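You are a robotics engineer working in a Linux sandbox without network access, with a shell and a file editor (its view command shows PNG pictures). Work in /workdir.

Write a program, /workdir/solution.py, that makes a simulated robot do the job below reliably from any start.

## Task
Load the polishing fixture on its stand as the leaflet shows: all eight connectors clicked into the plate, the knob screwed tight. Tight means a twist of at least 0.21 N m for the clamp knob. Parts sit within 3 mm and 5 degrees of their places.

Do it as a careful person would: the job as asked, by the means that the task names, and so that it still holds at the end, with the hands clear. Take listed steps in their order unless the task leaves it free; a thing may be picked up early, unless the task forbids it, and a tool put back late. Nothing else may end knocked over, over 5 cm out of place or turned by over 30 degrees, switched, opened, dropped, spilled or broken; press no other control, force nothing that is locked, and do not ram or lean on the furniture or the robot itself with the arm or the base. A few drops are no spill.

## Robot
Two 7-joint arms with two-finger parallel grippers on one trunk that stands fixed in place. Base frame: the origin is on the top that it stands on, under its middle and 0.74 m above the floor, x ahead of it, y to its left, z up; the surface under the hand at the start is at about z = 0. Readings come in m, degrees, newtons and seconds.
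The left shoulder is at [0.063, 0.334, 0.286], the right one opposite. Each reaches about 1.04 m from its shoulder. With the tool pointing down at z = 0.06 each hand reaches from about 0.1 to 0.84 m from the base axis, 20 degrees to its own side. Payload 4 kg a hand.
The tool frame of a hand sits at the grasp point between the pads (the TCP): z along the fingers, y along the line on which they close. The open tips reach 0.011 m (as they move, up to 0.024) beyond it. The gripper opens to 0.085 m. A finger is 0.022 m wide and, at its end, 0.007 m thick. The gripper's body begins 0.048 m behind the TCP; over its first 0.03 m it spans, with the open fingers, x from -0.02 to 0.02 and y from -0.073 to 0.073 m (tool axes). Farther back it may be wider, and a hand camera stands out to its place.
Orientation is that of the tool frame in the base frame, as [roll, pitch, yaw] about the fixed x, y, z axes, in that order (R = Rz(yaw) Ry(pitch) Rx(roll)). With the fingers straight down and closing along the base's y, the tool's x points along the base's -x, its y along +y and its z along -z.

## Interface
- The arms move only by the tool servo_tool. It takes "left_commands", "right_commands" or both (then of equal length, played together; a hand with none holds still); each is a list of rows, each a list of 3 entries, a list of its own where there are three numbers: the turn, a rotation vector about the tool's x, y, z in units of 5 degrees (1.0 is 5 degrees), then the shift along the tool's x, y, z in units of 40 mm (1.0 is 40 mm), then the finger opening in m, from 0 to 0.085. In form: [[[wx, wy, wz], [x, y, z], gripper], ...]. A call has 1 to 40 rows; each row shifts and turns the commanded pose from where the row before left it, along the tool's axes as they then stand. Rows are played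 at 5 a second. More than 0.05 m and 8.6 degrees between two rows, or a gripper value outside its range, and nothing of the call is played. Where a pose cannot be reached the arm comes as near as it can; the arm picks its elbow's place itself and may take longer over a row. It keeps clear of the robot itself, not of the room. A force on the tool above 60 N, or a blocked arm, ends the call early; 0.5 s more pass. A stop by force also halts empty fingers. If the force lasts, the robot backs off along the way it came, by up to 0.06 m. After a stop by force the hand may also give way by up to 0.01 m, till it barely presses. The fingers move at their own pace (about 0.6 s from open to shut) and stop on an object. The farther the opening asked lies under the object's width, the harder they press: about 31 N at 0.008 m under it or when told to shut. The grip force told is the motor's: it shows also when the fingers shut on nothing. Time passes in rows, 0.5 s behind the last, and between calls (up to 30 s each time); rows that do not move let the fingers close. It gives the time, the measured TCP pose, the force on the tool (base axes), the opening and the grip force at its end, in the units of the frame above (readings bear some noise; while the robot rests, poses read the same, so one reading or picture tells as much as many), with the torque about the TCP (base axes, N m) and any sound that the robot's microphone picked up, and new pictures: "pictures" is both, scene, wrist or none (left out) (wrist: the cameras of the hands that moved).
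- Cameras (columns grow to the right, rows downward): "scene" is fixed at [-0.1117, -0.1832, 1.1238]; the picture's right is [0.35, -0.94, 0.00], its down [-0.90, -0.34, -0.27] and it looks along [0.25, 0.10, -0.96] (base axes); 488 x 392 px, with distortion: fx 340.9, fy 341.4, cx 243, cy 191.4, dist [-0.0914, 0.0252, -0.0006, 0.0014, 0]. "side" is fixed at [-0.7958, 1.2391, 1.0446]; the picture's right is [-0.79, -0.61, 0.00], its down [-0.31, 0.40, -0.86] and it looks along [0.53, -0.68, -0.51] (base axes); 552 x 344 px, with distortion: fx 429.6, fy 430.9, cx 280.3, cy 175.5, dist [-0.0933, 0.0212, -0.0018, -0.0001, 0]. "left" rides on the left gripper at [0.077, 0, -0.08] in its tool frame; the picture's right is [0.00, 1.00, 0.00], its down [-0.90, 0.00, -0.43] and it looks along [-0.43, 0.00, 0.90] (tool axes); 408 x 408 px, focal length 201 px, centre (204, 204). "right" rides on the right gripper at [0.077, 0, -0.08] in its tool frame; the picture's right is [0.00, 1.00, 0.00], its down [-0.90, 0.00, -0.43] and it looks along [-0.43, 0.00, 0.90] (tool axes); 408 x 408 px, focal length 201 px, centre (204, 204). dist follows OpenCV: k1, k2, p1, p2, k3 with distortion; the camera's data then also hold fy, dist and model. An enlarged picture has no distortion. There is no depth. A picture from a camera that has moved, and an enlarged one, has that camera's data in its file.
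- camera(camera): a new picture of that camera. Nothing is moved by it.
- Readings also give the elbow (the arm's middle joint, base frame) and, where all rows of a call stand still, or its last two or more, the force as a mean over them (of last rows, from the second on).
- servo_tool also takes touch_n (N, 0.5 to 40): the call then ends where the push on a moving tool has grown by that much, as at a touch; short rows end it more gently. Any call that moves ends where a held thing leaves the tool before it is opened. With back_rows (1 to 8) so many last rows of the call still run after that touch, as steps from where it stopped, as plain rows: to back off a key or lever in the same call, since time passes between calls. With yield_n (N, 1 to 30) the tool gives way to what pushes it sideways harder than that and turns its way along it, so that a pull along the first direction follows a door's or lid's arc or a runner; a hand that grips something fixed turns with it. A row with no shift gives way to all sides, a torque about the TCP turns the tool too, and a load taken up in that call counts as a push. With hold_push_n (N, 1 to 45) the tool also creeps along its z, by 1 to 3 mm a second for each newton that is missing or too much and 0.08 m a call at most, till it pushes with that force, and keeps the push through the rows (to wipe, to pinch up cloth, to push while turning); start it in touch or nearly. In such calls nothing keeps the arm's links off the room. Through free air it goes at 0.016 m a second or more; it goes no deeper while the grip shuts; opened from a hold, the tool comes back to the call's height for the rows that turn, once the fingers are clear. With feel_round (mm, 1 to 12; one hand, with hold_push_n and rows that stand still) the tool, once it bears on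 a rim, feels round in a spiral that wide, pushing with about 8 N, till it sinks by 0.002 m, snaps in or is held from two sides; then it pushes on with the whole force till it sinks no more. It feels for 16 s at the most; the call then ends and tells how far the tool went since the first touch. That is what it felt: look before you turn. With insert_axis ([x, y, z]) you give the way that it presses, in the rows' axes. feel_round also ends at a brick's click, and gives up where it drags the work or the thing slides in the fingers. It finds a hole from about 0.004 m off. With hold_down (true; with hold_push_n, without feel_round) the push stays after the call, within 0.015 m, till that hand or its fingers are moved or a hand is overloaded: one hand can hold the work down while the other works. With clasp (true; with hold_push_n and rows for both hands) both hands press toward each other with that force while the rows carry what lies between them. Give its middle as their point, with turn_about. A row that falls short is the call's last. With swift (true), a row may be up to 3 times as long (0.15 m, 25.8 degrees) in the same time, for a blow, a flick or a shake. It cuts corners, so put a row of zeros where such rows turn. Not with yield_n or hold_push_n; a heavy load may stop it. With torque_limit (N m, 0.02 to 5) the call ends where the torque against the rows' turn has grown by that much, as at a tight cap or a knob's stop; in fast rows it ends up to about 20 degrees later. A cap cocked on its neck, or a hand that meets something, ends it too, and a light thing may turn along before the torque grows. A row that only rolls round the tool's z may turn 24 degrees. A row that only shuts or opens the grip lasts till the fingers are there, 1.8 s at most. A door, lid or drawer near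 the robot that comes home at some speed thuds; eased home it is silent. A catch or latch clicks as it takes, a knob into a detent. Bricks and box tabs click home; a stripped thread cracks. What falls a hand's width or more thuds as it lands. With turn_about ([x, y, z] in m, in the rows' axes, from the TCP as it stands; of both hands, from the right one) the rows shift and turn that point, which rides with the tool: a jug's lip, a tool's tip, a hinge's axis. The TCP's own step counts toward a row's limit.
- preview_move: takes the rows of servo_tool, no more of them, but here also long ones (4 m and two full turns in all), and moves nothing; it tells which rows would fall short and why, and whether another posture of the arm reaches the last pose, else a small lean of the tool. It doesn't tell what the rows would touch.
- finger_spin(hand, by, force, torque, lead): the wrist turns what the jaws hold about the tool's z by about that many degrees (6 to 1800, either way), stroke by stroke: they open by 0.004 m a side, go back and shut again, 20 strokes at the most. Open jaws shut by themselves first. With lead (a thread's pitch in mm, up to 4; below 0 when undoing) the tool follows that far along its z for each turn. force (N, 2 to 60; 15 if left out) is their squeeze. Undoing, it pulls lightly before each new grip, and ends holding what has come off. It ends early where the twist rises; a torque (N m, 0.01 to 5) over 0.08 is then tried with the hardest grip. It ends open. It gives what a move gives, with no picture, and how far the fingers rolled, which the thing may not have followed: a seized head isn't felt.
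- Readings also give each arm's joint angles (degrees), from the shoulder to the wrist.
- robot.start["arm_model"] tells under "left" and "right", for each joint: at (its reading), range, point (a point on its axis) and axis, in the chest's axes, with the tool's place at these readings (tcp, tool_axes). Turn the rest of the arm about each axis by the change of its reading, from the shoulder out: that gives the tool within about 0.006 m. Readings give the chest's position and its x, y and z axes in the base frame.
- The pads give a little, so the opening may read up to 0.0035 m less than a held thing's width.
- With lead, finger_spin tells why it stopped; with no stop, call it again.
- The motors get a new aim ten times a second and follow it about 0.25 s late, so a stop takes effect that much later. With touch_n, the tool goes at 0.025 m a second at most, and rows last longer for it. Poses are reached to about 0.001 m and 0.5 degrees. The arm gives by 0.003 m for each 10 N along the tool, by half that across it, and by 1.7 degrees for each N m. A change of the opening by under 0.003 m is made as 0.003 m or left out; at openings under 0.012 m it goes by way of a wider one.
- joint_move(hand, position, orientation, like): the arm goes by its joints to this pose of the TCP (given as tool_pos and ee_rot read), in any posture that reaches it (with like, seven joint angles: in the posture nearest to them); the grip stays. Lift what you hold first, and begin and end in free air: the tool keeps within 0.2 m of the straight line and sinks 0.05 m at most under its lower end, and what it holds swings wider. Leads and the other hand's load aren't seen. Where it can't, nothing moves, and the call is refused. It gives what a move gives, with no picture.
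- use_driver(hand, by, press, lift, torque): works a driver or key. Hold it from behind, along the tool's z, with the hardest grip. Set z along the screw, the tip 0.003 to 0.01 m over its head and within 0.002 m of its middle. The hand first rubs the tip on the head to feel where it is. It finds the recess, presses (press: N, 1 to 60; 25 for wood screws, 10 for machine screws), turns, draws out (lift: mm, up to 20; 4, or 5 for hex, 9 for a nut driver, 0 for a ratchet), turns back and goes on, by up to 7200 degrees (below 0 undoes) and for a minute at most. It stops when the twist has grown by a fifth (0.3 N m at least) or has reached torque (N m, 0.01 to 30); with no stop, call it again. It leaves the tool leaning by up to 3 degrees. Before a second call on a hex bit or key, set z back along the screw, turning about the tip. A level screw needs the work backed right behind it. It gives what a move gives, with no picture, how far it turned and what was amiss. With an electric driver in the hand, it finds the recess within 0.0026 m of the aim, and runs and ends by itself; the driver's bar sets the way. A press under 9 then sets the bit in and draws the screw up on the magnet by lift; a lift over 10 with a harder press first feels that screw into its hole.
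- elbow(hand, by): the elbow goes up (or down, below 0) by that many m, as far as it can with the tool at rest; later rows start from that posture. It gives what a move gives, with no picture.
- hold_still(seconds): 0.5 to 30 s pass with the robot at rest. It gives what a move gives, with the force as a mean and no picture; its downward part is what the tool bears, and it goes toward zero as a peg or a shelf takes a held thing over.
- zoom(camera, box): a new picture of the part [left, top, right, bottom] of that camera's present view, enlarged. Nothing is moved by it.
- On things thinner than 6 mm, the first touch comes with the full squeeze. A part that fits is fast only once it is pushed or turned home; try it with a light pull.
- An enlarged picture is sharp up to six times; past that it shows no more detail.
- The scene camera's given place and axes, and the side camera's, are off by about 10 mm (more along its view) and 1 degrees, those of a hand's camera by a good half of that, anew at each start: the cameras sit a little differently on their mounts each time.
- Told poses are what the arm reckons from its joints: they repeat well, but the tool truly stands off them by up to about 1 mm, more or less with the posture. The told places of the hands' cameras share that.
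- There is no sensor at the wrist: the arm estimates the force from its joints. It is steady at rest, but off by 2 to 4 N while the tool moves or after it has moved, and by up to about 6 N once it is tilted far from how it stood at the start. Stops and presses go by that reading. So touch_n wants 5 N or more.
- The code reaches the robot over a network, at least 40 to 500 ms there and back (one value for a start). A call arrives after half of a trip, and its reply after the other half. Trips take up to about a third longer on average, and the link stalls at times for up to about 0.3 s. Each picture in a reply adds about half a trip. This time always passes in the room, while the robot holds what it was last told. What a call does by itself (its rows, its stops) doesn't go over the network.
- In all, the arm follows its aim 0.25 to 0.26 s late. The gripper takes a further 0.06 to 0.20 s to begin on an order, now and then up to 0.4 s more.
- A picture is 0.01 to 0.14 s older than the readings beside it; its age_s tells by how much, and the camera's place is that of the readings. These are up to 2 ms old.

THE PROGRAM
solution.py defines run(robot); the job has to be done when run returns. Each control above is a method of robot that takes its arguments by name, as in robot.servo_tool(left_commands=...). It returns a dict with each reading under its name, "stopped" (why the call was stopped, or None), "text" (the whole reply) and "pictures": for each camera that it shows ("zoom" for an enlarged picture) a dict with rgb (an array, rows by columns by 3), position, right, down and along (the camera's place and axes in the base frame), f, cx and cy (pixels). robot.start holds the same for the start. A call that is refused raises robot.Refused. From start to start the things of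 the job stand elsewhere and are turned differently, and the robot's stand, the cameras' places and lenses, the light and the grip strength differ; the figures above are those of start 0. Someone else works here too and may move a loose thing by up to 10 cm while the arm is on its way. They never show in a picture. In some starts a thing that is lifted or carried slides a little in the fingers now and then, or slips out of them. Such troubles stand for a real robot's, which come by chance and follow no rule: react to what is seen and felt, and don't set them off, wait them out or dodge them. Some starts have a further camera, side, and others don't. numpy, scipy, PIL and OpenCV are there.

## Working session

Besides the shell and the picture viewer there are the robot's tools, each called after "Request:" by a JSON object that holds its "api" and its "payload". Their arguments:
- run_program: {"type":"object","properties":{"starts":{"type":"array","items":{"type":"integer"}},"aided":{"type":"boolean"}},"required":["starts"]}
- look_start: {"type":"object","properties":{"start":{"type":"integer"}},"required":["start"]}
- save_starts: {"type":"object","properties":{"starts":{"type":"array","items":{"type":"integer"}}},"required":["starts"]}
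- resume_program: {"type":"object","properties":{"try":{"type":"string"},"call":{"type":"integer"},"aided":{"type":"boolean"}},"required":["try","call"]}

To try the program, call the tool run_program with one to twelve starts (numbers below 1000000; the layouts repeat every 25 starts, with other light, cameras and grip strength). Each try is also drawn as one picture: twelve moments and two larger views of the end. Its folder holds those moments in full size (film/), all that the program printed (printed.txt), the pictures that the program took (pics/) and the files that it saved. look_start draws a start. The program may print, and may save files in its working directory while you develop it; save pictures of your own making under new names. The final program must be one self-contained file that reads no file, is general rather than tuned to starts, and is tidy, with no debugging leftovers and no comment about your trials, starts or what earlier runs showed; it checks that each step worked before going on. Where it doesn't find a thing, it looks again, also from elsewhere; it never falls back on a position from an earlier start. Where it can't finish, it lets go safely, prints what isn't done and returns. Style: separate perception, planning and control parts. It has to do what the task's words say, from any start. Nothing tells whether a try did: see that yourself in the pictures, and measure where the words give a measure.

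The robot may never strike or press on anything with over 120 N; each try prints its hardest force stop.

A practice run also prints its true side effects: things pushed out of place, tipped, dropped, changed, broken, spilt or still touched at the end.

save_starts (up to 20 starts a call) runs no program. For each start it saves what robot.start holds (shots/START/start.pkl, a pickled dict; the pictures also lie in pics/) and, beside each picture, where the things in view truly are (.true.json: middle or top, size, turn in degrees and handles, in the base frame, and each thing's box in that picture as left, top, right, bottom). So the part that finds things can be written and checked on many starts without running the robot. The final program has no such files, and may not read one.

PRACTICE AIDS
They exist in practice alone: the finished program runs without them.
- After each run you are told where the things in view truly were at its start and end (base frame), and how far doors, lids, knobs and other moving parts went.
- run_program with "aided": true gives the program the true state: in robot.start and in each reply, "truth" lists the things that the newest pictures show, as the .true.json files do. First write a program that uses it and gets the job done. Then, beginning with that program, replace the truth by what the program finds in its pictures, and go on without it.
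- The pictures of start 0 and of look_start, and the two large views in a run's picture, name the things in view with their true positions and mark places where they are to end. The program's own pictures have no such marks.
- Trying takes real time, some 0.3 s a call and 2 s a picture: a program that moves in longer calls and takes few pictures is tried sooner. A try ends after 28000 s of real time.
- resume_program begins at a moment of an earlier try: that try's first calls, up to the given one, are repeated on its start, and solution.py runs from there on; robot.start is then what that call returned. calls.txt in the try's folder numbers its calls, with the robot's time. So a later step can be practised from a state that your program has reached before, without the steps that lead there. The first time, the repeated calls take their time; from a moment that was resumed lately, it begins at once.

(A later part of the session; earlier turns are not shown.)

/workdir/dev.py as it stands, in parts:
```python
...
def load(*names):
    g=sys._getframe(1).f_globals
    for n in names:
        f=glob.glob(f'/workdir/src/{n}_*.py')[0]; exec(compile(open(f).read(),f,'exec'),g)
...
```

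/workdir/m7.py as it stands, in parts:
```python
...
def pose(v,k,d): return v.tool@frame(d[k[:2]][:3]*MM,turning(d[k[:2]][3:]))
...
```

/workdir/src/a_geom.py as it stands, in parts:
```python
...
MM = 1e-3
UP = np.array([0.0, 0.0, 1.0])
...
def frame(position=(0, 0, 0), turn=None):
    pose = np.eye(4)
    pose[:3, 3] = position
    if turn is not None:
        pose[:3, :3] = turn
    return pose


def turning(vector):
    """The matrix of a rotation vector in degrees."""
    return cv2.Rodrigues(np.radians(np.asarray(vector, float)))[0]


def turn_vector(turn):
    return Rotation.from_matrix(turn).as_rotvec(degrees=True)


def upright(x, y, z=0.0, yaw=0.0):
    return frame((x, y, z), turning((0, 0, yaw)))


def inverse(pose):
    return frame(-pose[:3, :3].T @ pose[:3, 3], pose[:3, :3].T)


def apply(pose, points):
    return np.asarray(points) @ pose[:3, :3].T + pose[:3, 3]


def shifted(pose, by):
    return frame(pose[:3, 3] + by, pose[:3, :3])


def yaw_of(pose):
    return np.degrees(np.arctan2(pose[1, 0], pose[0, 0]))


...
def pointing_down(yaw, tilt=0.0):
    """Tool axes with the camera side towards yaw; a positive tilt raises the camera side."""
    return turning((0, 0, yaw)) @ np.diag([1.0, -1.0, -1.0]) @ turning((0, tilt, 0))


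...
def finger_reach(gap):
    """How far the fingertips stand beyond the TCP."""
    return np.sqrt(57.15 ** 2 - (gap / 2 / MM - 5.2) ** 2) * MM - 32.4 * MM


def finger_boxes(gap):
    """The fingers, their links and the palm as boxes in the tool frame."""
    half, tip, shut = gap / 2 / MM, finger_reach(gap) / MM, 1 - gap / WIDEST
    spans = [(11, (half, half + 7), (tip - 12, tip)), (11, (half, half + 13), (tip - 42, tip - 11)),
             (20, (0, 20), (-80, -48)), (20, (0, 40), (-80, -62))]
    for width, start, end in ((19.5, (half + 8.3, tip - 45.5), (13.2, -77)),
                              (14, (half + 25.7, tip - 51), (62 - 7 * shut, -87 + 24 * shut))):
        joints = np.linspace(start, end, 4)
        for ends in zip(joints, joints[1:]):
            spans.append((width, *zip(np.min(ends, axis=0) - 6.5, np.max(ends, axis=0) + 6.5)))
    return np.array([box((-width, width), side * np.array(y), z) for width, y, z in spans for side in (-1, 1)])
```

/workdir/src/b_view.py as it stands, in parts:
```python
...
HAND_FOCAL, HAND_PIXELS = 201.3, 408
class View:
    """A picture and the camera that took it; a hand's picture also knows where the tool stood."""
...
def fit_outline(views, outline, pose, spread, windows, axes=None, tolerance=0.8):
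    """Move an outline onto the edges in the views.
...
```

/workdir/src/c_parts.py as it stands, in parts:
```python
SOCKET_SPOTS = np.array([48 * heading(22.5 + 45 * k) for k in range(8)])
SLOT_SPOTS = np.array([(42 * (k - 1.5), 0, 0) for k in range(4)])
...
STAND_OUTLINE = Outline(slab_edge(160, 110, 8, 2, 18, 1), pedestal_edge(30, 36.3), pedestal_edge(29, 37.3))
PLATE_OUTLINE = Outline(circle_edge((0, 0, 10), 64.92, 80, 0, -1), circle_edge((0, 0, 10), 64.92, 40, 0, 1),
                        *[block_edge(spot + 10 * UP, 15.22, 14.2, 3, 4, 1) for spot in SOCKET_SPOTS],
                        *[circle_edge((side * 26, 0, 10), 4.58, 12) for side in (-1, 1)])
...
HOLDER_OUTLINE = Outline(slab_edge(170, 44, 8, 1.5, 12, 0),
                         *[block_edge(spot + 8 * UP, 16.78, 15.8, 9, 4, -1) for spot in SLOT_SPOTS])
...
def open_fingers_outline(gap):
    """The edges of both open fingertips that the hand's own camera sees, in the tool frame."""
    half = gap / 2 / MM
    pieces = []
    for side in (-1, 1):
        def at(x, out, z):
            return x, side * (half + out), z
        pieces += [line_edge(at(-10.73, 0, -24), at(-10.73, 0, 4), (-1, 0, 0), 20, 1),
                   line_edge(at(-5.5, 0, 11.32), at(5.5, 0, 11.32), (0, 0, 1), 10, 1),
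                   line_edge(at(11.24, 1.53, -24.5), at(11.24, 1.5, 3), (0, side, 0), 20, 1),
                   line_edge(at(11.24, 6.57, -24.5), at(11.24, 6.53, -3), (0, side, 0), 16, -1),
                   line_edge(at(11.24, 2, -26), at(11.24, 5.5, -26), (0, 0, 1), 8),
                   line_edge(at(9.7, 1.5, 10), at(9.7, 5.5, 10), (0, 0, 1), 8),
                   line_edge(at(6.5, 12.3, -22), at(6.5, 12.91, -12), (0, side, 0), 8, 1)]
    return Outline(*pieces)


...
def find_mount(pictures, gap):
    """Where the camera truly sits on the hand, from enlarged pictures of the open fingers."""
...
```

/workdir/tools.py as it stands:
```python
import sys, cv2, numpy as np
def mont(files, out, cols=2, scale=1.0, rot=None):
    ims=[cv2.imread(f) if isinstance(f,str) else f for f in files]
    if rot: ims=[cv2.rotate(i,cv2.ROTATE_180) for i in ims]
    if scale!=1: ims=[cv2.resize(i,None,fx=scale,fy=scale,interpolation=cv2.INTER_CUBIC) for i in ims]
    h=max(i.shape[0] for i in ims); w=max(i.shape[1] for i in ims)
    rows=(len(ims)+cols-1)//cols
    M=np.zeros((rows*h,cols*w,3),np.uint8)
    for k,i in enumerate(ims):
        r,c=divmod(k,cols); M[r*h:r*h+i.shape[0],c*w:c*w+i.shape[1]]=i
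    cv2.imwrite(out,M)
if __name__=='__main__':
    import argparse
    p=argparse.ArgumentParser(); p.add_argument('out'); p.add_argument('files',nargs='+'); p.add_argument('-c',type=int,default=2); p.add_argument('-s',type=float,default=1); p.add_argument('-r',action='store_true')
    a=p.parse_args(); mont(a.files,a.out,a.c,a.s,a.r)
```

View /workdir/v/a.png

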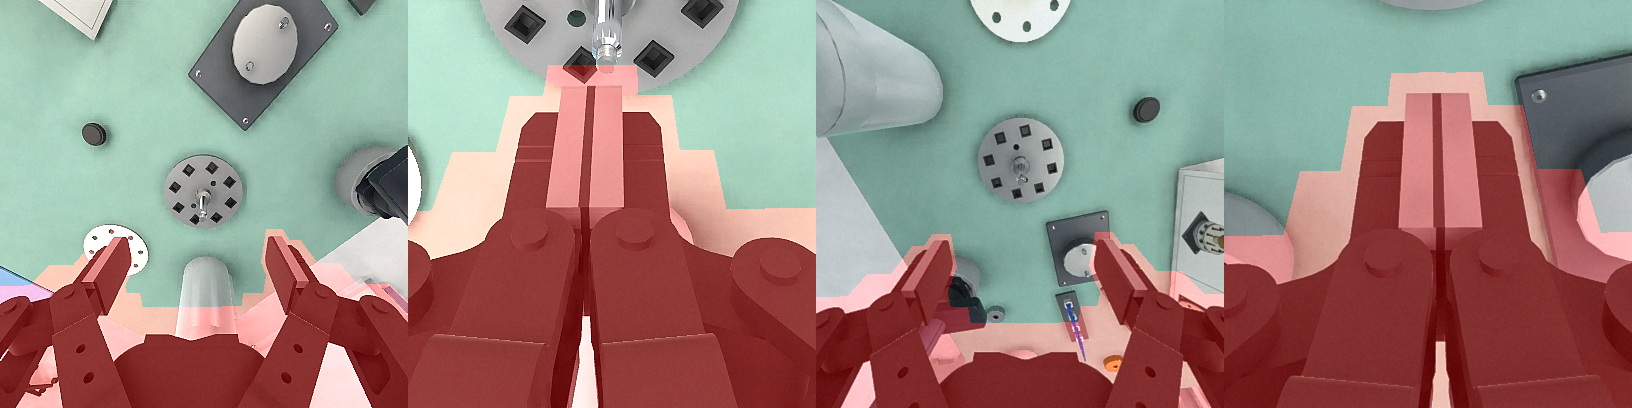

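```bash
cd /workdir; sed -i 's/(gap \/ 2 \/ MM - 5.2) \*\* 2) \* MM - 32.4 \* MM/(gap \/ 2 \/ MM - 5.6) ** 2) * MM - 32.35 * MM/; s/(half, half + 13), (tip - 42/(half, half + 14), (tip - 42/' src/a_geom.py; sed -i 's/at(6.5, 12.3, -22), at(6.5, 12.91, -12)/at(6.5, 14.17, -22), at(6.5, 14.15, -12)/' src/c_parts.py
cat > xbase.py <<'E'

import pickle
np.set_printoptions(precision=2,suppress=True,linewidth=170)
LOG=[]
def save(): pickle.dump(LOG,open('log.pkl','wb'))
class XArm:
    def __init__(s,robot,side,mount=None):
        s.robot,s.side=robot,side; s.read(robot.start); s.grip=min(.085,s.gap); s.mount=mount
    def read(s,r):
        s.r=r; s.pose=frame(r[s.side+'_tool_pos'],Rotation.from_euler('xyz',r[s.side+'_ee_rot'],degrees=True).as_matrix())
        s.gap=r[s.side+'_finger_gap']; s.f=np.array(r[s.side+'_force']); s.q=np.array(r[s.side+'_joint angles']); return r
    def tell(s,tag,target=None):
        extra=[l for l in s.r['text'].split('\n') if not l.startswith(('left_','right_','chest','t:'))]
        e='' if target is None else f"err {(s.pose[:3,3]-target[:3,3])/MM} {turn_vector(s.pose[:3,:3]@target[:3,:3].T)}"
        print(tag,s.r['t'],s.pose[:3,3]/MM,e,'F',s.f,'T',s.r[s.side+'_torque'],'gap',s.gap,s.r[s.side+'_finger_force'],s.r['stopped'],extra)
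    def calibrate(s):
        pics=[s.robot.zoom(camera=s.side,box=b)['pictures']['zoom'] for b in ([30,220,150,340],[258,220,378,340])]
        s.mount,sc=find_mount(pics,s.gap); print('mount',s.side,sc); LOG.append(dict(tag='mount',side=s.side,mount=s.mount))
    def rows(s,targets,step=.035,ang=8,still=0):
        at,out=s.pose,[]
        for t in targets:
            w=turn_vector(at[:3,:3].T@t[:3,:3]); d=t[:3,3]-at[:3,3]; n=max(1,int(np.ceil(max(np.linalg.norm(d)/step,np.linalg.norm(w)/ang)))); R=at[:3,:3]
            for i in range(n): out.append([(w/n/5).tolist(),(R.T@d/n/.04).tolist(),float(s.grip)]); R=R@turning(w/n)
            at=t
        return out+[[[0,0,0],[0,0,0],float(s.grip)]]*still
    def go(s,tag,*targets,step=.035,ang=8,still=0,grip=None,**k):
        if grip is not None: s.grip=grip
        rows=s.rows(targets,step,ang,still)
        for i in range(0,len(rows),40):
            s.read(s.robot.servo_tool(**{s.side+'_commands':rows[i:i+40]},**k))
            if s.r['stopped']: break
        if tag: s.tell(tag,targets[-1] if targets else None)
    def look(s,tag,P=None,rad=None):
        if P is None: pic=s.robot.camera(camera=s.side)['pictures'][s.side]
        else:
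            c=apply(inverse(s.pose@s.mount),P); h=np.clip(HAND_FOCAL*rad/c[2],34,204); u=np.clip(204+HAND_FOCAL*c[:2]/c[2],h,408-h)
            pic=s.robot.zoom(camera=s.side,box=[int(v) for v in(*(u-h),*(u+h))])['pictures']['zoom']
        LOG.append(dict(tag=tag,side=s.side,pic=pic,mount=s.mount,gap=s.gap,pose=s.pose)); return View(pic,s.mount,s.gap)
def down(p,yaw,tilt=0): return frame(p,pointing_down(yaw,tilt))
def desc(P): return f"{P[:3,3]/MM} yaw {yaw_of(P):.2f} lean {turn_vector(P[:3,:3]@turning((0,0,-yaw_of(P))))[:2]}"
def fit(tag,v,o,P,spread=(3,3,1,.01,.01,3),w=(14,8,5,3,2,2)):
    f=fit_outline([v],o,P,spread,w); print('  fit',tag,desc(f.pose),round(f.score,2),round(f.seen,2)); return f.pose
E
cat > exp.py <<'E'
def run(robot):
    L,R=XArm(robot,'left'),XArm(robot,'right'); L.calibrate(); R.calibrate()
    L.go('park',down((.35,.3,.42),180),down((.30,.68,.42),180))
    S=upright(.2557,.0002,0,-89.9); P=upright(.221,.239,0,32)
    R.go('',down((.33,-.25,.33),130),down((.27,-.1,.25),90))
    R.go('stand',down((.2557,0,.14),88),still=1)
    S=fit('stand',R.look('stand',S[:3,3],.1),STAND_OUTLINE,S)
    R.go('',down((.24,.1,.19),60),grip=.04); R.go('plate',down((.221,.239,.15),30),still=1)
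    P=fit('plate',R.look('plate',P[:3,3],.08),PLATE_OUTLINE,P)
    G=down(P[:3,3]+.066*UP,30); R.go('down',G,step=.02,still=1)
    P=fit('plate',R.look('plate',P[:3,3],.08),PLATE_OUTLINE,P)
    R.go('shut',still=1,grip=0.0); R.go('still',still=3)
    P=fit('plate',R.look('plate',P[:3,3],.08),PLATE_OUTLINE,P,(3,3,3,2,2,3)); H=inverse(R.pose)@P
    R.go('lift',shifted(R.pose,.07*UP),step=.02,still=3)
    P=fit('held',R.look('held',(R.pose@H)[:3,3],.08),PLATE_OUTLINE,R.pose@H,(3,3,3,2,2,3)); H=inverse(R.pose)@P; print(desc(H))
    T=S@upright(0,0,.030,180)
    R.go('over',shifted(T,.04*UP)@inverse(H),still=2)
    P=fit('held',R.look('held',(R.pose@H)[:3,3],.1),PLATE_OUTLINE,R.pose@H,(3,3,3,2,2,3)); H=inverse(R.pose)@P; print(desc(H))
    R.go('near',shifted(T,.012*UP)@inverse(H),still=3)
    R.go('touch',shifted(T,-.004*UP)@inverse(H),step=.003,touch_n=8); R.go('still',still=3)
    P=fit('held',R.look('held',(R.pose@H)[:3,3],.1),PLATE_OUTLINE,R.pose@H,(3,3,3,2,2,3))
    R.go('open',still=1,grip=.03); R.go('up',shifted(R.pose,.07*UP),still=1)
    P=fit('placed',R.look('placed',T[:3,3],.08),PLATE_OUTLINE,T,(3,3,3,2,2,3))
    Hd=upright(.318,-.179,0,-112); c=apply(Hd,SLOT_SPOTS[0]*MM)
    R.go('holder',down(c+.16*UP,-22),grip=.016); R.go('holder',down(c+.10*UP,-22),still=1)
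    Hd=fit('holder',R.look('holder',c,.1),HOLDER_OUTLINE,Hd); C=Hd@upright(*SLOT_SPOTS[0]*MM+.008*UP)
    G=down(C[:3,3]+(.016+.0247)*UP,yaw_of(C)+90); R.go('down',G,step=.02,still=1); R.look('c0',C[:3,3]+.015*UP,.025)
    R.go('shut',still=1,grip=0.0); R.go('still',still=3); R.look('c1',C[:3,3]+.015*UP,.025); H=inverse(R.pose)@C
    R.go('lift',shifted(R.pose,.02*UP),step=.01,still=3); R.look('c2',(R.pose@H)[:3,3]+.01*UP,.025)
    R.go('lift',shifted(R.pose,.11*UP))
    T=P@upright(*SOCKET_SPOTS[6]*MM+.013*UP,0); print(desc(T),desc(C))
    T=T@upright(0,0,0,180)
    R.go('over',shifted(T,.1*UP)@inverse(H)); R.go('over',shifted(T,.03*UP)@inverse(H),still=1); R.look('c3',(R.pose@H)[:3,3],.03)
    P=fit('placed',R.look('placed',P[:3,3],.1),PLATE_OUTLINE,P,(3,3,1,.01,.01,3))
    T=P@upright(*SOCKET_SPOTS[6]*MM+.013*UP,180)
    R.go('near',shifted(T,.003*UP)@inverse(H),step=.015,still=3); R.look('c4',(R.pose@H)[:3,3],.025)
    save()
E
cat src/a_geom.py src/b_view.py src/c_parts.py xbase.py exp.py > solution.py; python3 -c "import solution"
```

```text
(no output)
```

Request:
{"api": "run_program", "payload": {"starts": [0]}}

```text
start 0: the program ran to its end; ended at 47 s after 44 calls; force stops 0; side effects: wp plug4 is still touched; picture: runs/009_start0/film.png
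truly, at the start (base frame, m): polishing plate middle [0.221, 0.239, 0.047], turned 32.0 degrees; boot guide middle [0.197, 0.452, 0.015], turned -12.0 degrees; large ring weight middle [0.296, -0.411, 0.007], turned -36.0 degrees; small ring weight middle [0.011, -0.189, 0.007], turned -132.0 degrees; cured connector middle [0.213, -0.131, 0.036], turned -86.0 degrees; cured connector middle [0.216, -0.173, 0.036], turned -86.0 degrees; cured connector middle [0.219, -0.215, 0.036], turned -86.0 degrees; cured connector middle [0.221, -0.257, 0.036], turned -86.0 degrees; cured connector middle [0.341, -0.121, 0.036], turned -112.0 degrees; cured connector middle [0.326, -0.16, 0.036], turned -112.0 degrees; cured connector middle [0.31, -0.199, 0.036], turned -112.0 degrees; cured connector middle [0.295, -0.238, 0.036], turned -112.0 degrees; clamp knob middle [0.121, -0.059, 0.009], turned -91.0 degrees; leaflet middle [0.509, -0.003, 0.133], turned -93.0 degrees; far connector holder middle [0.318, -0.179, 0.009], turned -112.0 degrees; near connector holder middle [0.217, -0.194, 0.009], turned -86.0 degrees
truly, at the end (base frame, m): polishing plate middle [0.255, 0.0, 0.077], turned 90.0 degrees; boot guide middle [0.197, 0.452, 0.015], turned -12.0 degrees; large ring weight middle [0.296, -0.411, 0.007], turned -36.0 degrees; small ring weight middle [0.011, -0.189, 0.007], turned -132.0 degrees; cured connector middle [0.213, -0.131, 0.036], turned -86.0 degrees; cured connector middle [0.216, -0.173, 0.036], turned -86.0 degrees; cured connector middle [0.221, -0.257, 0.036], turned -86.0 degrees; cured connector middle [0.3, 0.019, 0.075], turned -90.0 degrees; cured connector middle [0.326, -0.16, 0.036], turned -112.0 degrees; cured connector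 middle [0.31, -0.199, 0.036], turned -112.0 degrees; cured connector middle [0.295, -0.238, 0.036], turned -112.0 degrees; clamp knob middle [0.121, -0.059, 0.009], turned -91.0 degrees; leaflet middle [0.509, -0.003, 0.133], turned -93.0 degrees; far connector holder middle [0.318, -0.179, 0.009], turned -112.0 degrees; near connector holder middle [0.217, -0.194, 0.009], turned -86.0 degrees
 of: [140.0, -210.0]"]
up 31.1 [255.2  -0.1 167.8] err [ 0.  -0.2  0.5] [0. 0. 0.] F [ 0.3  1.2 -1.9] T [-0.19, -0.04, 0.1] gap 0.0304 0.0 None ["right joints allow a turn about the tool's z of: [140.0, -220.0]"]
  fit placed [255.71   0.04  30.57] yaw 90.12 lean [ 0.05 -0.03] 0.95 1.02
holder 34.5 [ 341.5 -121.1  160.1] err [-0.1  -0.51  0.1 ] [-0.19  0.08 -0.1 ] F [ 0.   0.8 -0.4] T [-0.27, -0.03, 0.19] gap 0.0163 0.0 None ["right joints allow a turn about the tool's z of: [200.0, -310.0]"]
holder 35.7 [ 342.3 -120.2  100.2] err [0.7  0.39 0.2 ] [-0.28  0.11  0.1 ] F [-0.4  2.6  0.8] T [-0.41, -0.09, 0.2] gap 0.0163 0.1 None ["right joints allow a turn about the tool's z of: [190.0, -300.0]"]
  fit holder [ 318.4  -178.89   -0.07] yaw -111.80 lean [0. 0.] 0.9 0.65
down 37.1 [ 341.1 -120.    48.3] err [-0.7   0.4  -0.33] [ 0.28 -0.11  0.  ] F [ 0.5  0.7 -0.8] T [-0.15, -0.03, 0.26] gap 0.0163 0.0 None ["right joints allow a turn about the tool's z of: [190.0, -300.0]"]
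shut 38.2 [ 341.1 -119.9   48.4]  F [ 0.2  0.6 -0.2] T [-0.17, -0.09, 0.25] gap 0.0088 30.9 None ["right joints allow a turn about the tool's z of: [190.0, -300.0]"]
still 39.3 [ 341.1 -120.    48.4]  F [ 0.3  0.5 -0.5] T [-0.17, -0.09, 0.26] gap 0.0088 31.1 None ["right joints allow a turn about the tool's z of: [190.0, -300.0]"]
lift 41.2 [ 341.5 -120.    68.6] err [0.4 0.  0.2] [0. 0. 0.] F [-0.6  1.2 -1.2] T [-0.37, -0.12, -0.08] gap 0.0088 30.6 None ["right joints allow a turn about the tool's z of: [190.0, -300.0]"]
lift 42.6 [ 341.  -119.9  178.9] err [-0.5  0.1  0.3] [0. 0. 0.] F [-0.1  1.1 -0.1] T [-0.22, -0.07, 0.06] gap 0.0088 31.2 None ["right joints allow a turn about the tool's z of: [190.0, -230.0]"]
[300.02  18.49  43.61] yaw 90.12 lean [ 0.05 -0.03] [ 341.8  -120.4     7.93] yaw -111.80 lean [0. 0.]
over 44.2 [298.7  19.  183.1] err [-0.5   0.44 -0.98] [-0.05  0.03 -0.12] F [-0.4  1.4 -0.6] T [-0.22, -0.2, 0.21] gap 0.0088 30.9 None ["right joints allow a turn about the tool's z of: [190.0, -290.0]"]
over 45.3 [299.6  17.8 114.7] err [ 0.4  -0.76  0.62] [-0.05 -0.17  0.28] F [2.8 1.6 0.2] T [-0.38, 0.23, 0.17] gap 0.0088 30.8 None ["right joints allow a turn about the tool's z of: [180.0, -290.0]"]
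  fit placed [255.39   0.33  31.01] yaw 90.10 lean [ 0.05 -0.03] 0.92 0.62
near 47.1 [299.1  18.6  87.2] err [ 0.22 -0.24 -0.31] [ 0.15  0.03 -0.2 ] F [ 3.1  1.  -1.1] T [-0.22, 0.32, 0.08] gap 0.0088 30.9 None ["right joints allow a turn about the tool's z of: [180.0, -290.0]"]
```

```bash
cd /workdir; head -22 runs/009_start0/printed.txt | cut -c1-230; cat > show.py <<'E'
import sys,pickle,cv2
from tools import mont
L=[e for e in pickle.load(open(sys.argv[1]+'/log.pkl','rb')) if 'pic' in e]
sel=eval(sys.argv[2]) if len(sys.argv)>2 else range(len(L)); ims=[]
for i in sel:
    m=L[i]['pic']['rgb'][...,::-1].copy(); cv2.putText(m,f"{i} {L[i]['tag']}",(3,14),0,.5,(0,0,255),1); ims.append(m)
mont(ims,'v/a.png',int(sys.argv[3]) if len(sys.argv)>3 else 4,float(sys.argv[4]) if len(sys.argv)>4 else 1)
E
python3 show.py runs/009_start0 "range(3,15)"; tail -3 runs/009_start0/calls.txt
```

```text
mount left 0.9441340782122905
mount right 0.994413407821229
park 6.9 [310.1 605.8 418.3] err [ 10.1 -74.2  -1.7] [-0.1 -0.   0.1] F [ 0.3 -1.7  1.3] T [0.19, -0.01, 0.08] gap 0.0851 0.1 None ['left hand out of reach, approached as far as the arm can: row 19 (row 19: joint 6, 7 at its end (
stand 11.9 [255.7  -0.3 140.3] err [ 0.  -0.3  0.3] [ 0.29 -0.21  0.1 ] F [-0.1  1.4  1.5] T [-0.33, -0.19, 0.23] gap 0.0851 0.0 None ["right joints allow a turn about the tool's z of: [130.0, -210.0]"]
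  fit stand [255.23   0.2   -0.8 ] yaw -90.03 lean [ 0. -0.] 0.89 1.0
plate 15.1 [221.3 239.4 150.2] err [0.3 0.4 0.2] [-0.1   0.17 -0.2 ] F [ 1.2 -0.2 -1.4] T [0.09, 0.04, 0.13] gap 0.0403 0.1 None ["right joints allow a turn about the tool's z of: [160.0, -250.0]"]
  fit plate [220.72 239.17   0.75] yaw 31.85 lean [-0. -0.] 0.96 1.06
down 16.9 [220.9 239.3  67.2] err [0.18 0.13 0.45] [ 0.2  -0.35  0.  ] F [-0.2  0.2  0.6] T [-0.06, -0.2, 0.21] gap 0.0403 0.0 None ["right joints allow a turn about the tool's z of: [120.0, -250.0]"]
  fit plate [221.   239.08   0.85] yaw 31.85 lean [ 0. -0.] 0.91 0.84
shut 18.2 [220.8 239.2  67.4]  F [-0.3  0.   2.2] T [-0.24, -0.21, 0.19] gap 0.012 30.8 None ["right joints allow a turn about the tool's z of: [120.0, -250.0]"]
still 19.3 [220.8 239.2  67.4]  F [-0.6  0.2  1.8] T [-0.15, -0.23, 0.22] gap 0.012 30.7 None ["right joints allow a turn about the tool's z of: [120.0, -250.0]"]
  fit plate [221.06 239.43   0.9 ] yaw 31.85 lean [ 0.01 -0.08] 0.94 0.8
lift 21.4 [221.1 239.1 137.7] err [ 0.3 -0.1  0.3] [0. 0. 0.] F [ 0.5  0.1 -4.8] T [-0.04, -0.1, 0.03] gap 0.012 31.0 None ["right joints allow a turn about the tool's z of: [110.0, -250.0]"]
  fit held [221.22 239.29  70.94] yaw 31.87 lean [ 0.04 -0.08] 0.93 0.8
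[-0.15 -0.11 66.76] yaw -1.37 lean [-179.95    4.31]
over 24.0 [253.7   0.2 135.1] err [-1.64  0.09 -0.86] [-0.01 -0.2  -0.5 ] F [ 1.   2.9 -4.5] T [-0.47, 0.14, 0.1] gap 0.012 30.2 None ["right joints allow a turn about the tool's z of: [130.0, -210.0]"]
  fit held [254.18   0.4   68.3 ] yaw 89.55 lean [-0.16 -0.17] 0.94 0.8
[-0.02  0.24 66.8 ] yaw -1.45 lean [-179.91    4.56]
near 25.4 [255.2  -0.4 107.9] err [ 0.25 -0.22 -0.1 ] [0.15 0.12 0.08] F [ 1.5  2.1 -4.5] T [-0.37, 0.14, 0.23] gap 0.012 30.5 None ["right joints allow a turn about the tool's z of: [140.0, -210.0]"]
touch 27.3 [255.2   0.1  97.3] err [0.25 0.28 5.3 ] [0.15 0.12 0.08] F [ 0.9  0.6 -3. ] T [-0.23, 0.15, 0.15] gap 0.012 30.4 stopped in row 6 (right hand): the force on the tool changed by as much as was asked; the commanded pose 
still 28.5 [255.    0.3  97.3]  F [ 0.9  1.4 -3.5] T [-0.22, 0.12, 0.14] gap 0.012 30.6 None ["right joints allow a turn about the tool's z of: [140.0, -210.0]"]
  fit held [255.36   0.48  30.57] yaw 90.09 lean [-0.02 -0.08] 0.95 0.8
42 45.5 s zoom
43 47.1 s servo_tool
44 47.1 s zoom
```

View /workdir/v/a.png

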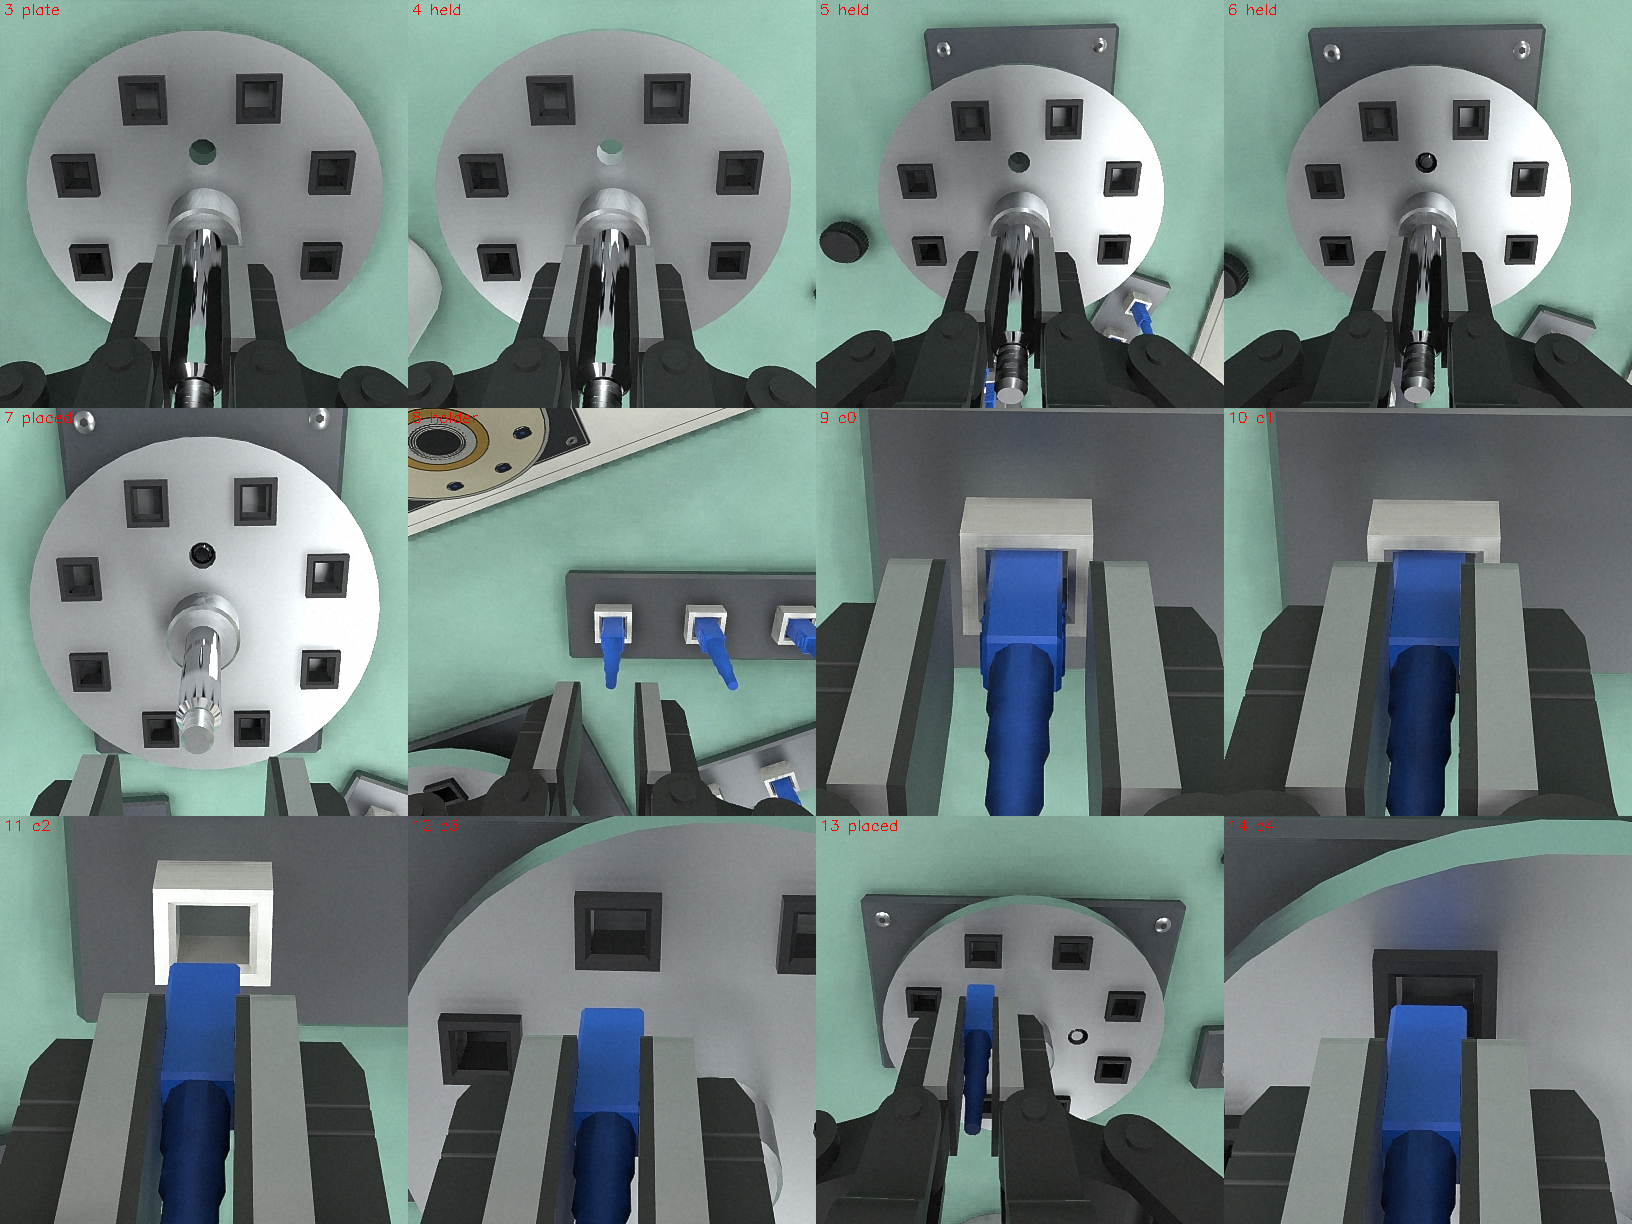

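```bash
cd /workdir; cat > emb.py <<'E'
import pickle,sys
print('MOUNTS={'+','.join(f"'{e['side']}':np.array({e['mount'].tolist()})" for e in pickle.load(open(sys.argv[1]+'/log.pkl','rb')) if e['tag']=='mount')+'}')
E
python3 emb.py runs/009_start0 > mounts.py; sed -i "s/('left_','right_','chest','t:')/('left_','right_','chest','t:','right joints allow','left joints allow')/" xbase.py
cat > exp.py <<'E'
def run(robot):
    R=XArm(robot,'right',MOUNTS['right']); R.grip=0.0; print([k for k in robot.start])
    A=R.pose
    for i in range(14):
        R.go('d%d'%i,shifted(R.pose,-.0015*UP if i else -.003*UP),still=2)
        if i in(4,7,10,13): R.look('d%d'%i,apply(R.pose,[0,0,.03]),.075)
    print(R.r['text'])
    save()
E
cat src/a_geom.py src/b_view.py src/c_parts.py xbase.py mounts.py exp.py > solution.py; python3 -c "import solution"
```

```text
(no output)
```

Request:
{"api": "resume_program", "payload": {"try": "009_start0", "call": 44}}

```text
start 0: the program ran to its end; ended at 64 s after 18 calls; force stops 0; side effects: wp plug4 is still touched; picture: runs/010_start0/film.png
truly, at the start (base frame, m): polishing plate middle [0.221, 0.239, 0.047], turned 32.0 degrees; boot guide middle [0.197, 0.452, 0.015], turned -12.0 degrees; large ring weight middle [0.296, -0.411, 0.007], turned -36.0 degrees; small ring weight middle [0.011, -0.189, 0.007], turned -132.0 degrees; cured connector middle [0.213, -0.131, 0.036], turned -86.0 degrees; cured connector middle [0.216, -0.173, 0.036], turned -86.0 degrees; cured connector middle [0.219, -0.215, 0.036], turned -86.0 degrees; cured connector middle [0.221, -0.257, 0.036], turned -86.0 degrees; cured connector middle [0.341, -0.121, 0.036], turned -112.0 degrees; cured connector middle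 [0.326, -0.16, 0.036], turned -112.0 degrees; cured connector middle [0.31, -0.199, 0.036], turned -112.0 degrees; cured connector middle [0.295, -0.238, 0.036], turned -112.0 degrees; clamp knob middle [0.121, -0.059, 0.009], turned -91.0 degrees; leaflet middle [0.509, -0.003, 0.133], turned -93.0 degrees; far connector holder middle [0.318, -0.179, 0.009], turned -112.0 degrees; near connector holder middle [0.217, -0.194, 0.009], turned -86.0 degrees
truly, at the end (base frame, m): polishing plate middle [0.256, 0.001, 0.078], turned 90.0 degrees; boot guide middle [0.197, 0.452, 0.015], turned -12.0 degrees; large ring weight middle [0.296, -0.411, 0.007], turned -36.0 degrees; small ring weight middle [0.011, -0.189, 0.007], turned -132.0 degrees; cured connector middle [0.213, -0.131, 0.036], turned -86.0 degrees; cured connector middle [0.221, -0.257, 0.036], turned -86.0 degrees; cured connector middle [0.3, 0.019, 0.06], turned -90.0 degrees; cured connector middle [0.326, -0.16, 0.036], turned -112.0 degrees; cured connector middle [0.31, -0.199, 0.036], turned -112.0 degrees; cured connector middle [0.295, -0.238, 0.036], turned -112.0 degrees; clamp knob middle [0.121, -0.059, 0.009], turned -91.0 degrees; leaflet middle [0.509, -0.003, 0.133], turned -93.0 degrees; far connector holder middle [0.318, -0.179, 0.009], turned -112.0 degrees; near connector holder middle [0.217, -0.194, 0.009], turned -86.0 degrees
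19.1  83.7] err [-0.1  0.1  0.3] [0. 0. 0.] F [1.3 0.7 2.1] T [-0.2, 0.1, 0.16] gap 0.0088 30.2 None []
d2 50.6 [299.1  18.9  83.6] err [ 0.1 -0.2  1.4] [ 0.   0.1 -0. ] F [0.8 0.1 4.8] T [-0.2, 0.12, 0.16] gap 0.0088 31.1 None []
d3 51.8 [299.1  18.7  81.6] err [ 0.  -0.2 -0.5] [-0.  -0.1  0. ] F [1.6 0.2 3.5] T [-0.19, 0.21, 0.17] gap 0.0088 30.9 None []
d4 53.0 [299.2  18.6  80.8] err [ 0.1 -0.1  0.7] [-0.1  0.  -0. ] F [ 1.  -1.4  6.7] T [-0.25, 0.12, 0.22] gap 0.0088 30.8 None []
d5 54.2 [299.   18.5  79.2] err [-0.2 -0.1 -0.1] [ 0.1 -0.   0. ] F [ 0.2 -0.7  8.2] T [-0.23, 0.16, 0.24] gap 0.0088 30.6 None []
d6 55.3 [299.   18.6  78.8] err [0.  0.1 1.1] [-0.1  0.  -0.1] F [ 0.3 -1.9 11. ] T [-0.37, 0.12, 0.25] gap 0.0088 31.2 None []
d7 56.5 [299.4  18.6  78.8] err [0.4 0.  1.5] [0.1 0.1 0.1] F [-0.7 -1.1 13.1] T [-0.38, 0.09, 0.29] gap 0.0088 31.1 None []
d8 57.7 [299.4  18.7  78.5] err [0.  0.1 1.2] [-0.1  0.  -0.1] F [-0.8 -2.8 16. ] T [-0.45, 0.09, 0.27] gap 0.0088 31.0 None []
d9 58.9 [299.4  18.6  77.6] err [ 0.  -0.1  0.6] [ 0.1 -0.   0.1] F [-1.4 -2.1 17.6] T [-0.38, 0.07, 0.26] gap 0.0088 30.4 None []
d10 60.0 [299.5  18.9  77.2] err [0.1 0.3 1.1] [-0.1  0.  -0.1] F [-1.4 -3.7 20.3] T [-0.42, 0.07, 0.29] gap 0.0088 30.4 None []
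d11 61.3 [299.7  18.9  76.6] err [0.2 0.  0.9] [ 0.1 -0.   0.1] F [-2.  -3.3 22.2] T [-0.35, 0.08, 0.32] gap 0.0088 30.4 None []
d12 62.4 [299.6  18.9  73.5] err [-0.1  0.  -1.6] [0. 0. 0.] F [-1.6 -2.3 17.3] T [-0.39, 0.04, 0.32] gap 0.0091 31.0 None ['heard: snap']
d13 63.6 [299.7  19.1  72.7] err [0.1 0.2 0.7] [ 0.1 -0.  -0. ] F [-1.6 -2.8 18.6] T [-0.37, 0.09, 0.33] gap 0.0091 31.1 None []
t: 63.6
left_tool_pos: [0.3102, 0.6051, 0.4186]
left_ee_rot: [-180.0, 0.1, -179.9]
left_force: [0.3, -1.8, 1.4]
left_mean force: [0.22, -1.8, 1.37]
left_torque: [0.21, -0.04, 0.09]
left_finger_gap: 0.0851
left_finger_force: 0.1
left_joint angles: [83.5, -46.7, 62.5, 78.7, 46.8, 117.6, 175.4]
left_elbow: [0.035, 0.6321, 0.5779]
right_tool_pos: [0.2997, 0.0191, 0.0727]
right_ee_rot: [-179.4, 0.1, -0.1]
right_force: [-1.6, -2.8, 18.6]
right_mean force: [-1.8, -2.78, 18.87]
right_torque: [-0.37, 0.09, 0.33]
right_finger_gap: 0.0091
right_finger_force: 31.1
right_joint angles: [93.9, 47.5, 61.6, 111.2, -52.9, 55.2, -6.0]
right_elbow: [0.0471, -0.0159, 0.5659]
right joints allow a turn about the tool's z of: [180.0, -290.0]
chest position: [0.0001, -0.0001, 0.2859]
chest axes: [[1.0, 0.0, 0.0002], [0.0, 1.0, 0.0], [-0.0002, 0.0, 1.0]]
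```

```bash
cd /workdir; head -4 runs/010_start0/printed.txt | cut -c1-600; python3 show.py runs/010_start0; cat runs/010_start0/calls.txt | tail -3
```

```text
['stopped', 'text', 't', 'left_tool_pos', 'left_ee_rot', 'left_force', 'left_torque', 'left_finger_gap', 'left_finger_force', 'left_joint angles', 'left_elbow', 'right_tool_pos', 'right_ee_rot', 'right_force', 'right_torque', 'right_finger_gap', 'right_finger_force', 'right_joint angles', 'right_elbow', 'chest position', 'chest axes', '5.44 times; it has an f, cx and cy of its own', 'pictures', 'arm_model']
d0 48.3 [299.1  19.   84.9] err [0.  0.4 0.7] [0. 0. 0.] F [ 1.9  0.6 -0.3] T [-0.13, 0.19, 0.19] gap 0.0088 30.6 None []
d1 49.5 [299.   19.1  83.7] err [-0.1  0.1  0.3] [0. 0. 0.] F [1.3 0.7 2.1] T [-0.2, 0.1, 0.16] gap 0.0088 30.2 None []
d2 50.6 [299.1  18.9  83.6] err [ 0.1 -0.2  1.4] [ 0.   0.1 -0. ] F [0.8 0.1 4.8] T [-0.2, 0.12, 0.16] gap 0.0088 31.1 None []
60 62.4 s servo_tool
61 63.6 s servo_tool
62 63.6 s zoom
```

View /workdir/v/a.png

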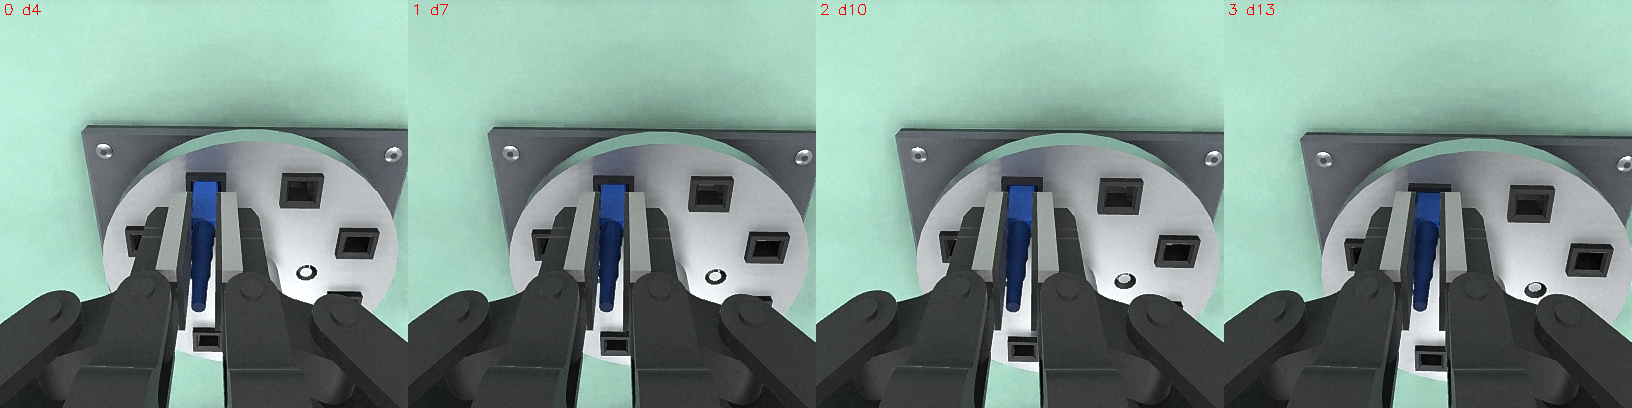

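```bash
cd /workdir; grep -o "stopped in row.*" runs/009_start0/printed.txt | cut -c1-400;  grep -o "left hand out.*" runs/009_start0/printed.txt | cut -c1-700
cat > m11.py <<'E'
from dev import *
load('a','b','c'); G=globals()
exec(open('xbase.py').read())
for e in pickle.load(open('runs/010_start0/log.pkl','rb')):
    v=View(e['pic'],e['mount'],e['gap']); fit(e['tag'],v,PLATE_OUTLINE,upright(.2555,.0003,.0305,90),(3,3,3,2,2,2),(5,4,3,2,2))
L=[e for e in pickle.load(open('runs/009_start0/log.pkl','rb')) if 'pic' in e]
ims=[]
for i in (11,12,14):
    im=L[i]['pic']['rgb'][100:408,120:290]; ims.append(cv2.resize(im[...,::-1],None,fx=3,fy=3,interpolation=cv2.INTER_CUBIC))
mont(ims,'v/a.png',3)
E
python3 m11.py
```

```text
stopped in row 6 (right hand): the force on the tool changed by as much as was asked; the commanded pose now lies on the row's line, as far along as the tool got ["right joints allow a turn about the tool's z of: [140.0, -210.0]", "stopped in row 6 (right hand): the force on the tool changed by as much as was asked; the commanded pose now lies on the row's line, as far along as the tool got"]
left hand out of reach, approached as far as the arm can: row 19 (row 19: joint 6, 7 at its end (1 is at the shoulder); short by 0.005 m and 0.0 degrees)', "left joints allow a turn about the tool's z of: [0.0, -360.0]"]
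  fit d4 [255.8    0.18  31.  ] yaw 90.43 lean [0.07 0.09] 0.93 0.4
  fit d7 [255.81   0.38  30.72] yaw 90.42 lean [-0.    0.12] 0.93 0.39
  fit d10 [255.57   0.66  31.67] yaw 90.22 lean [-0.54  1.27] 0.91 0.39
  fit d13 [255.65   0.74  31.7 ] yaw 90.24 lean [-0.48  1.19] 0.93 0.32
```

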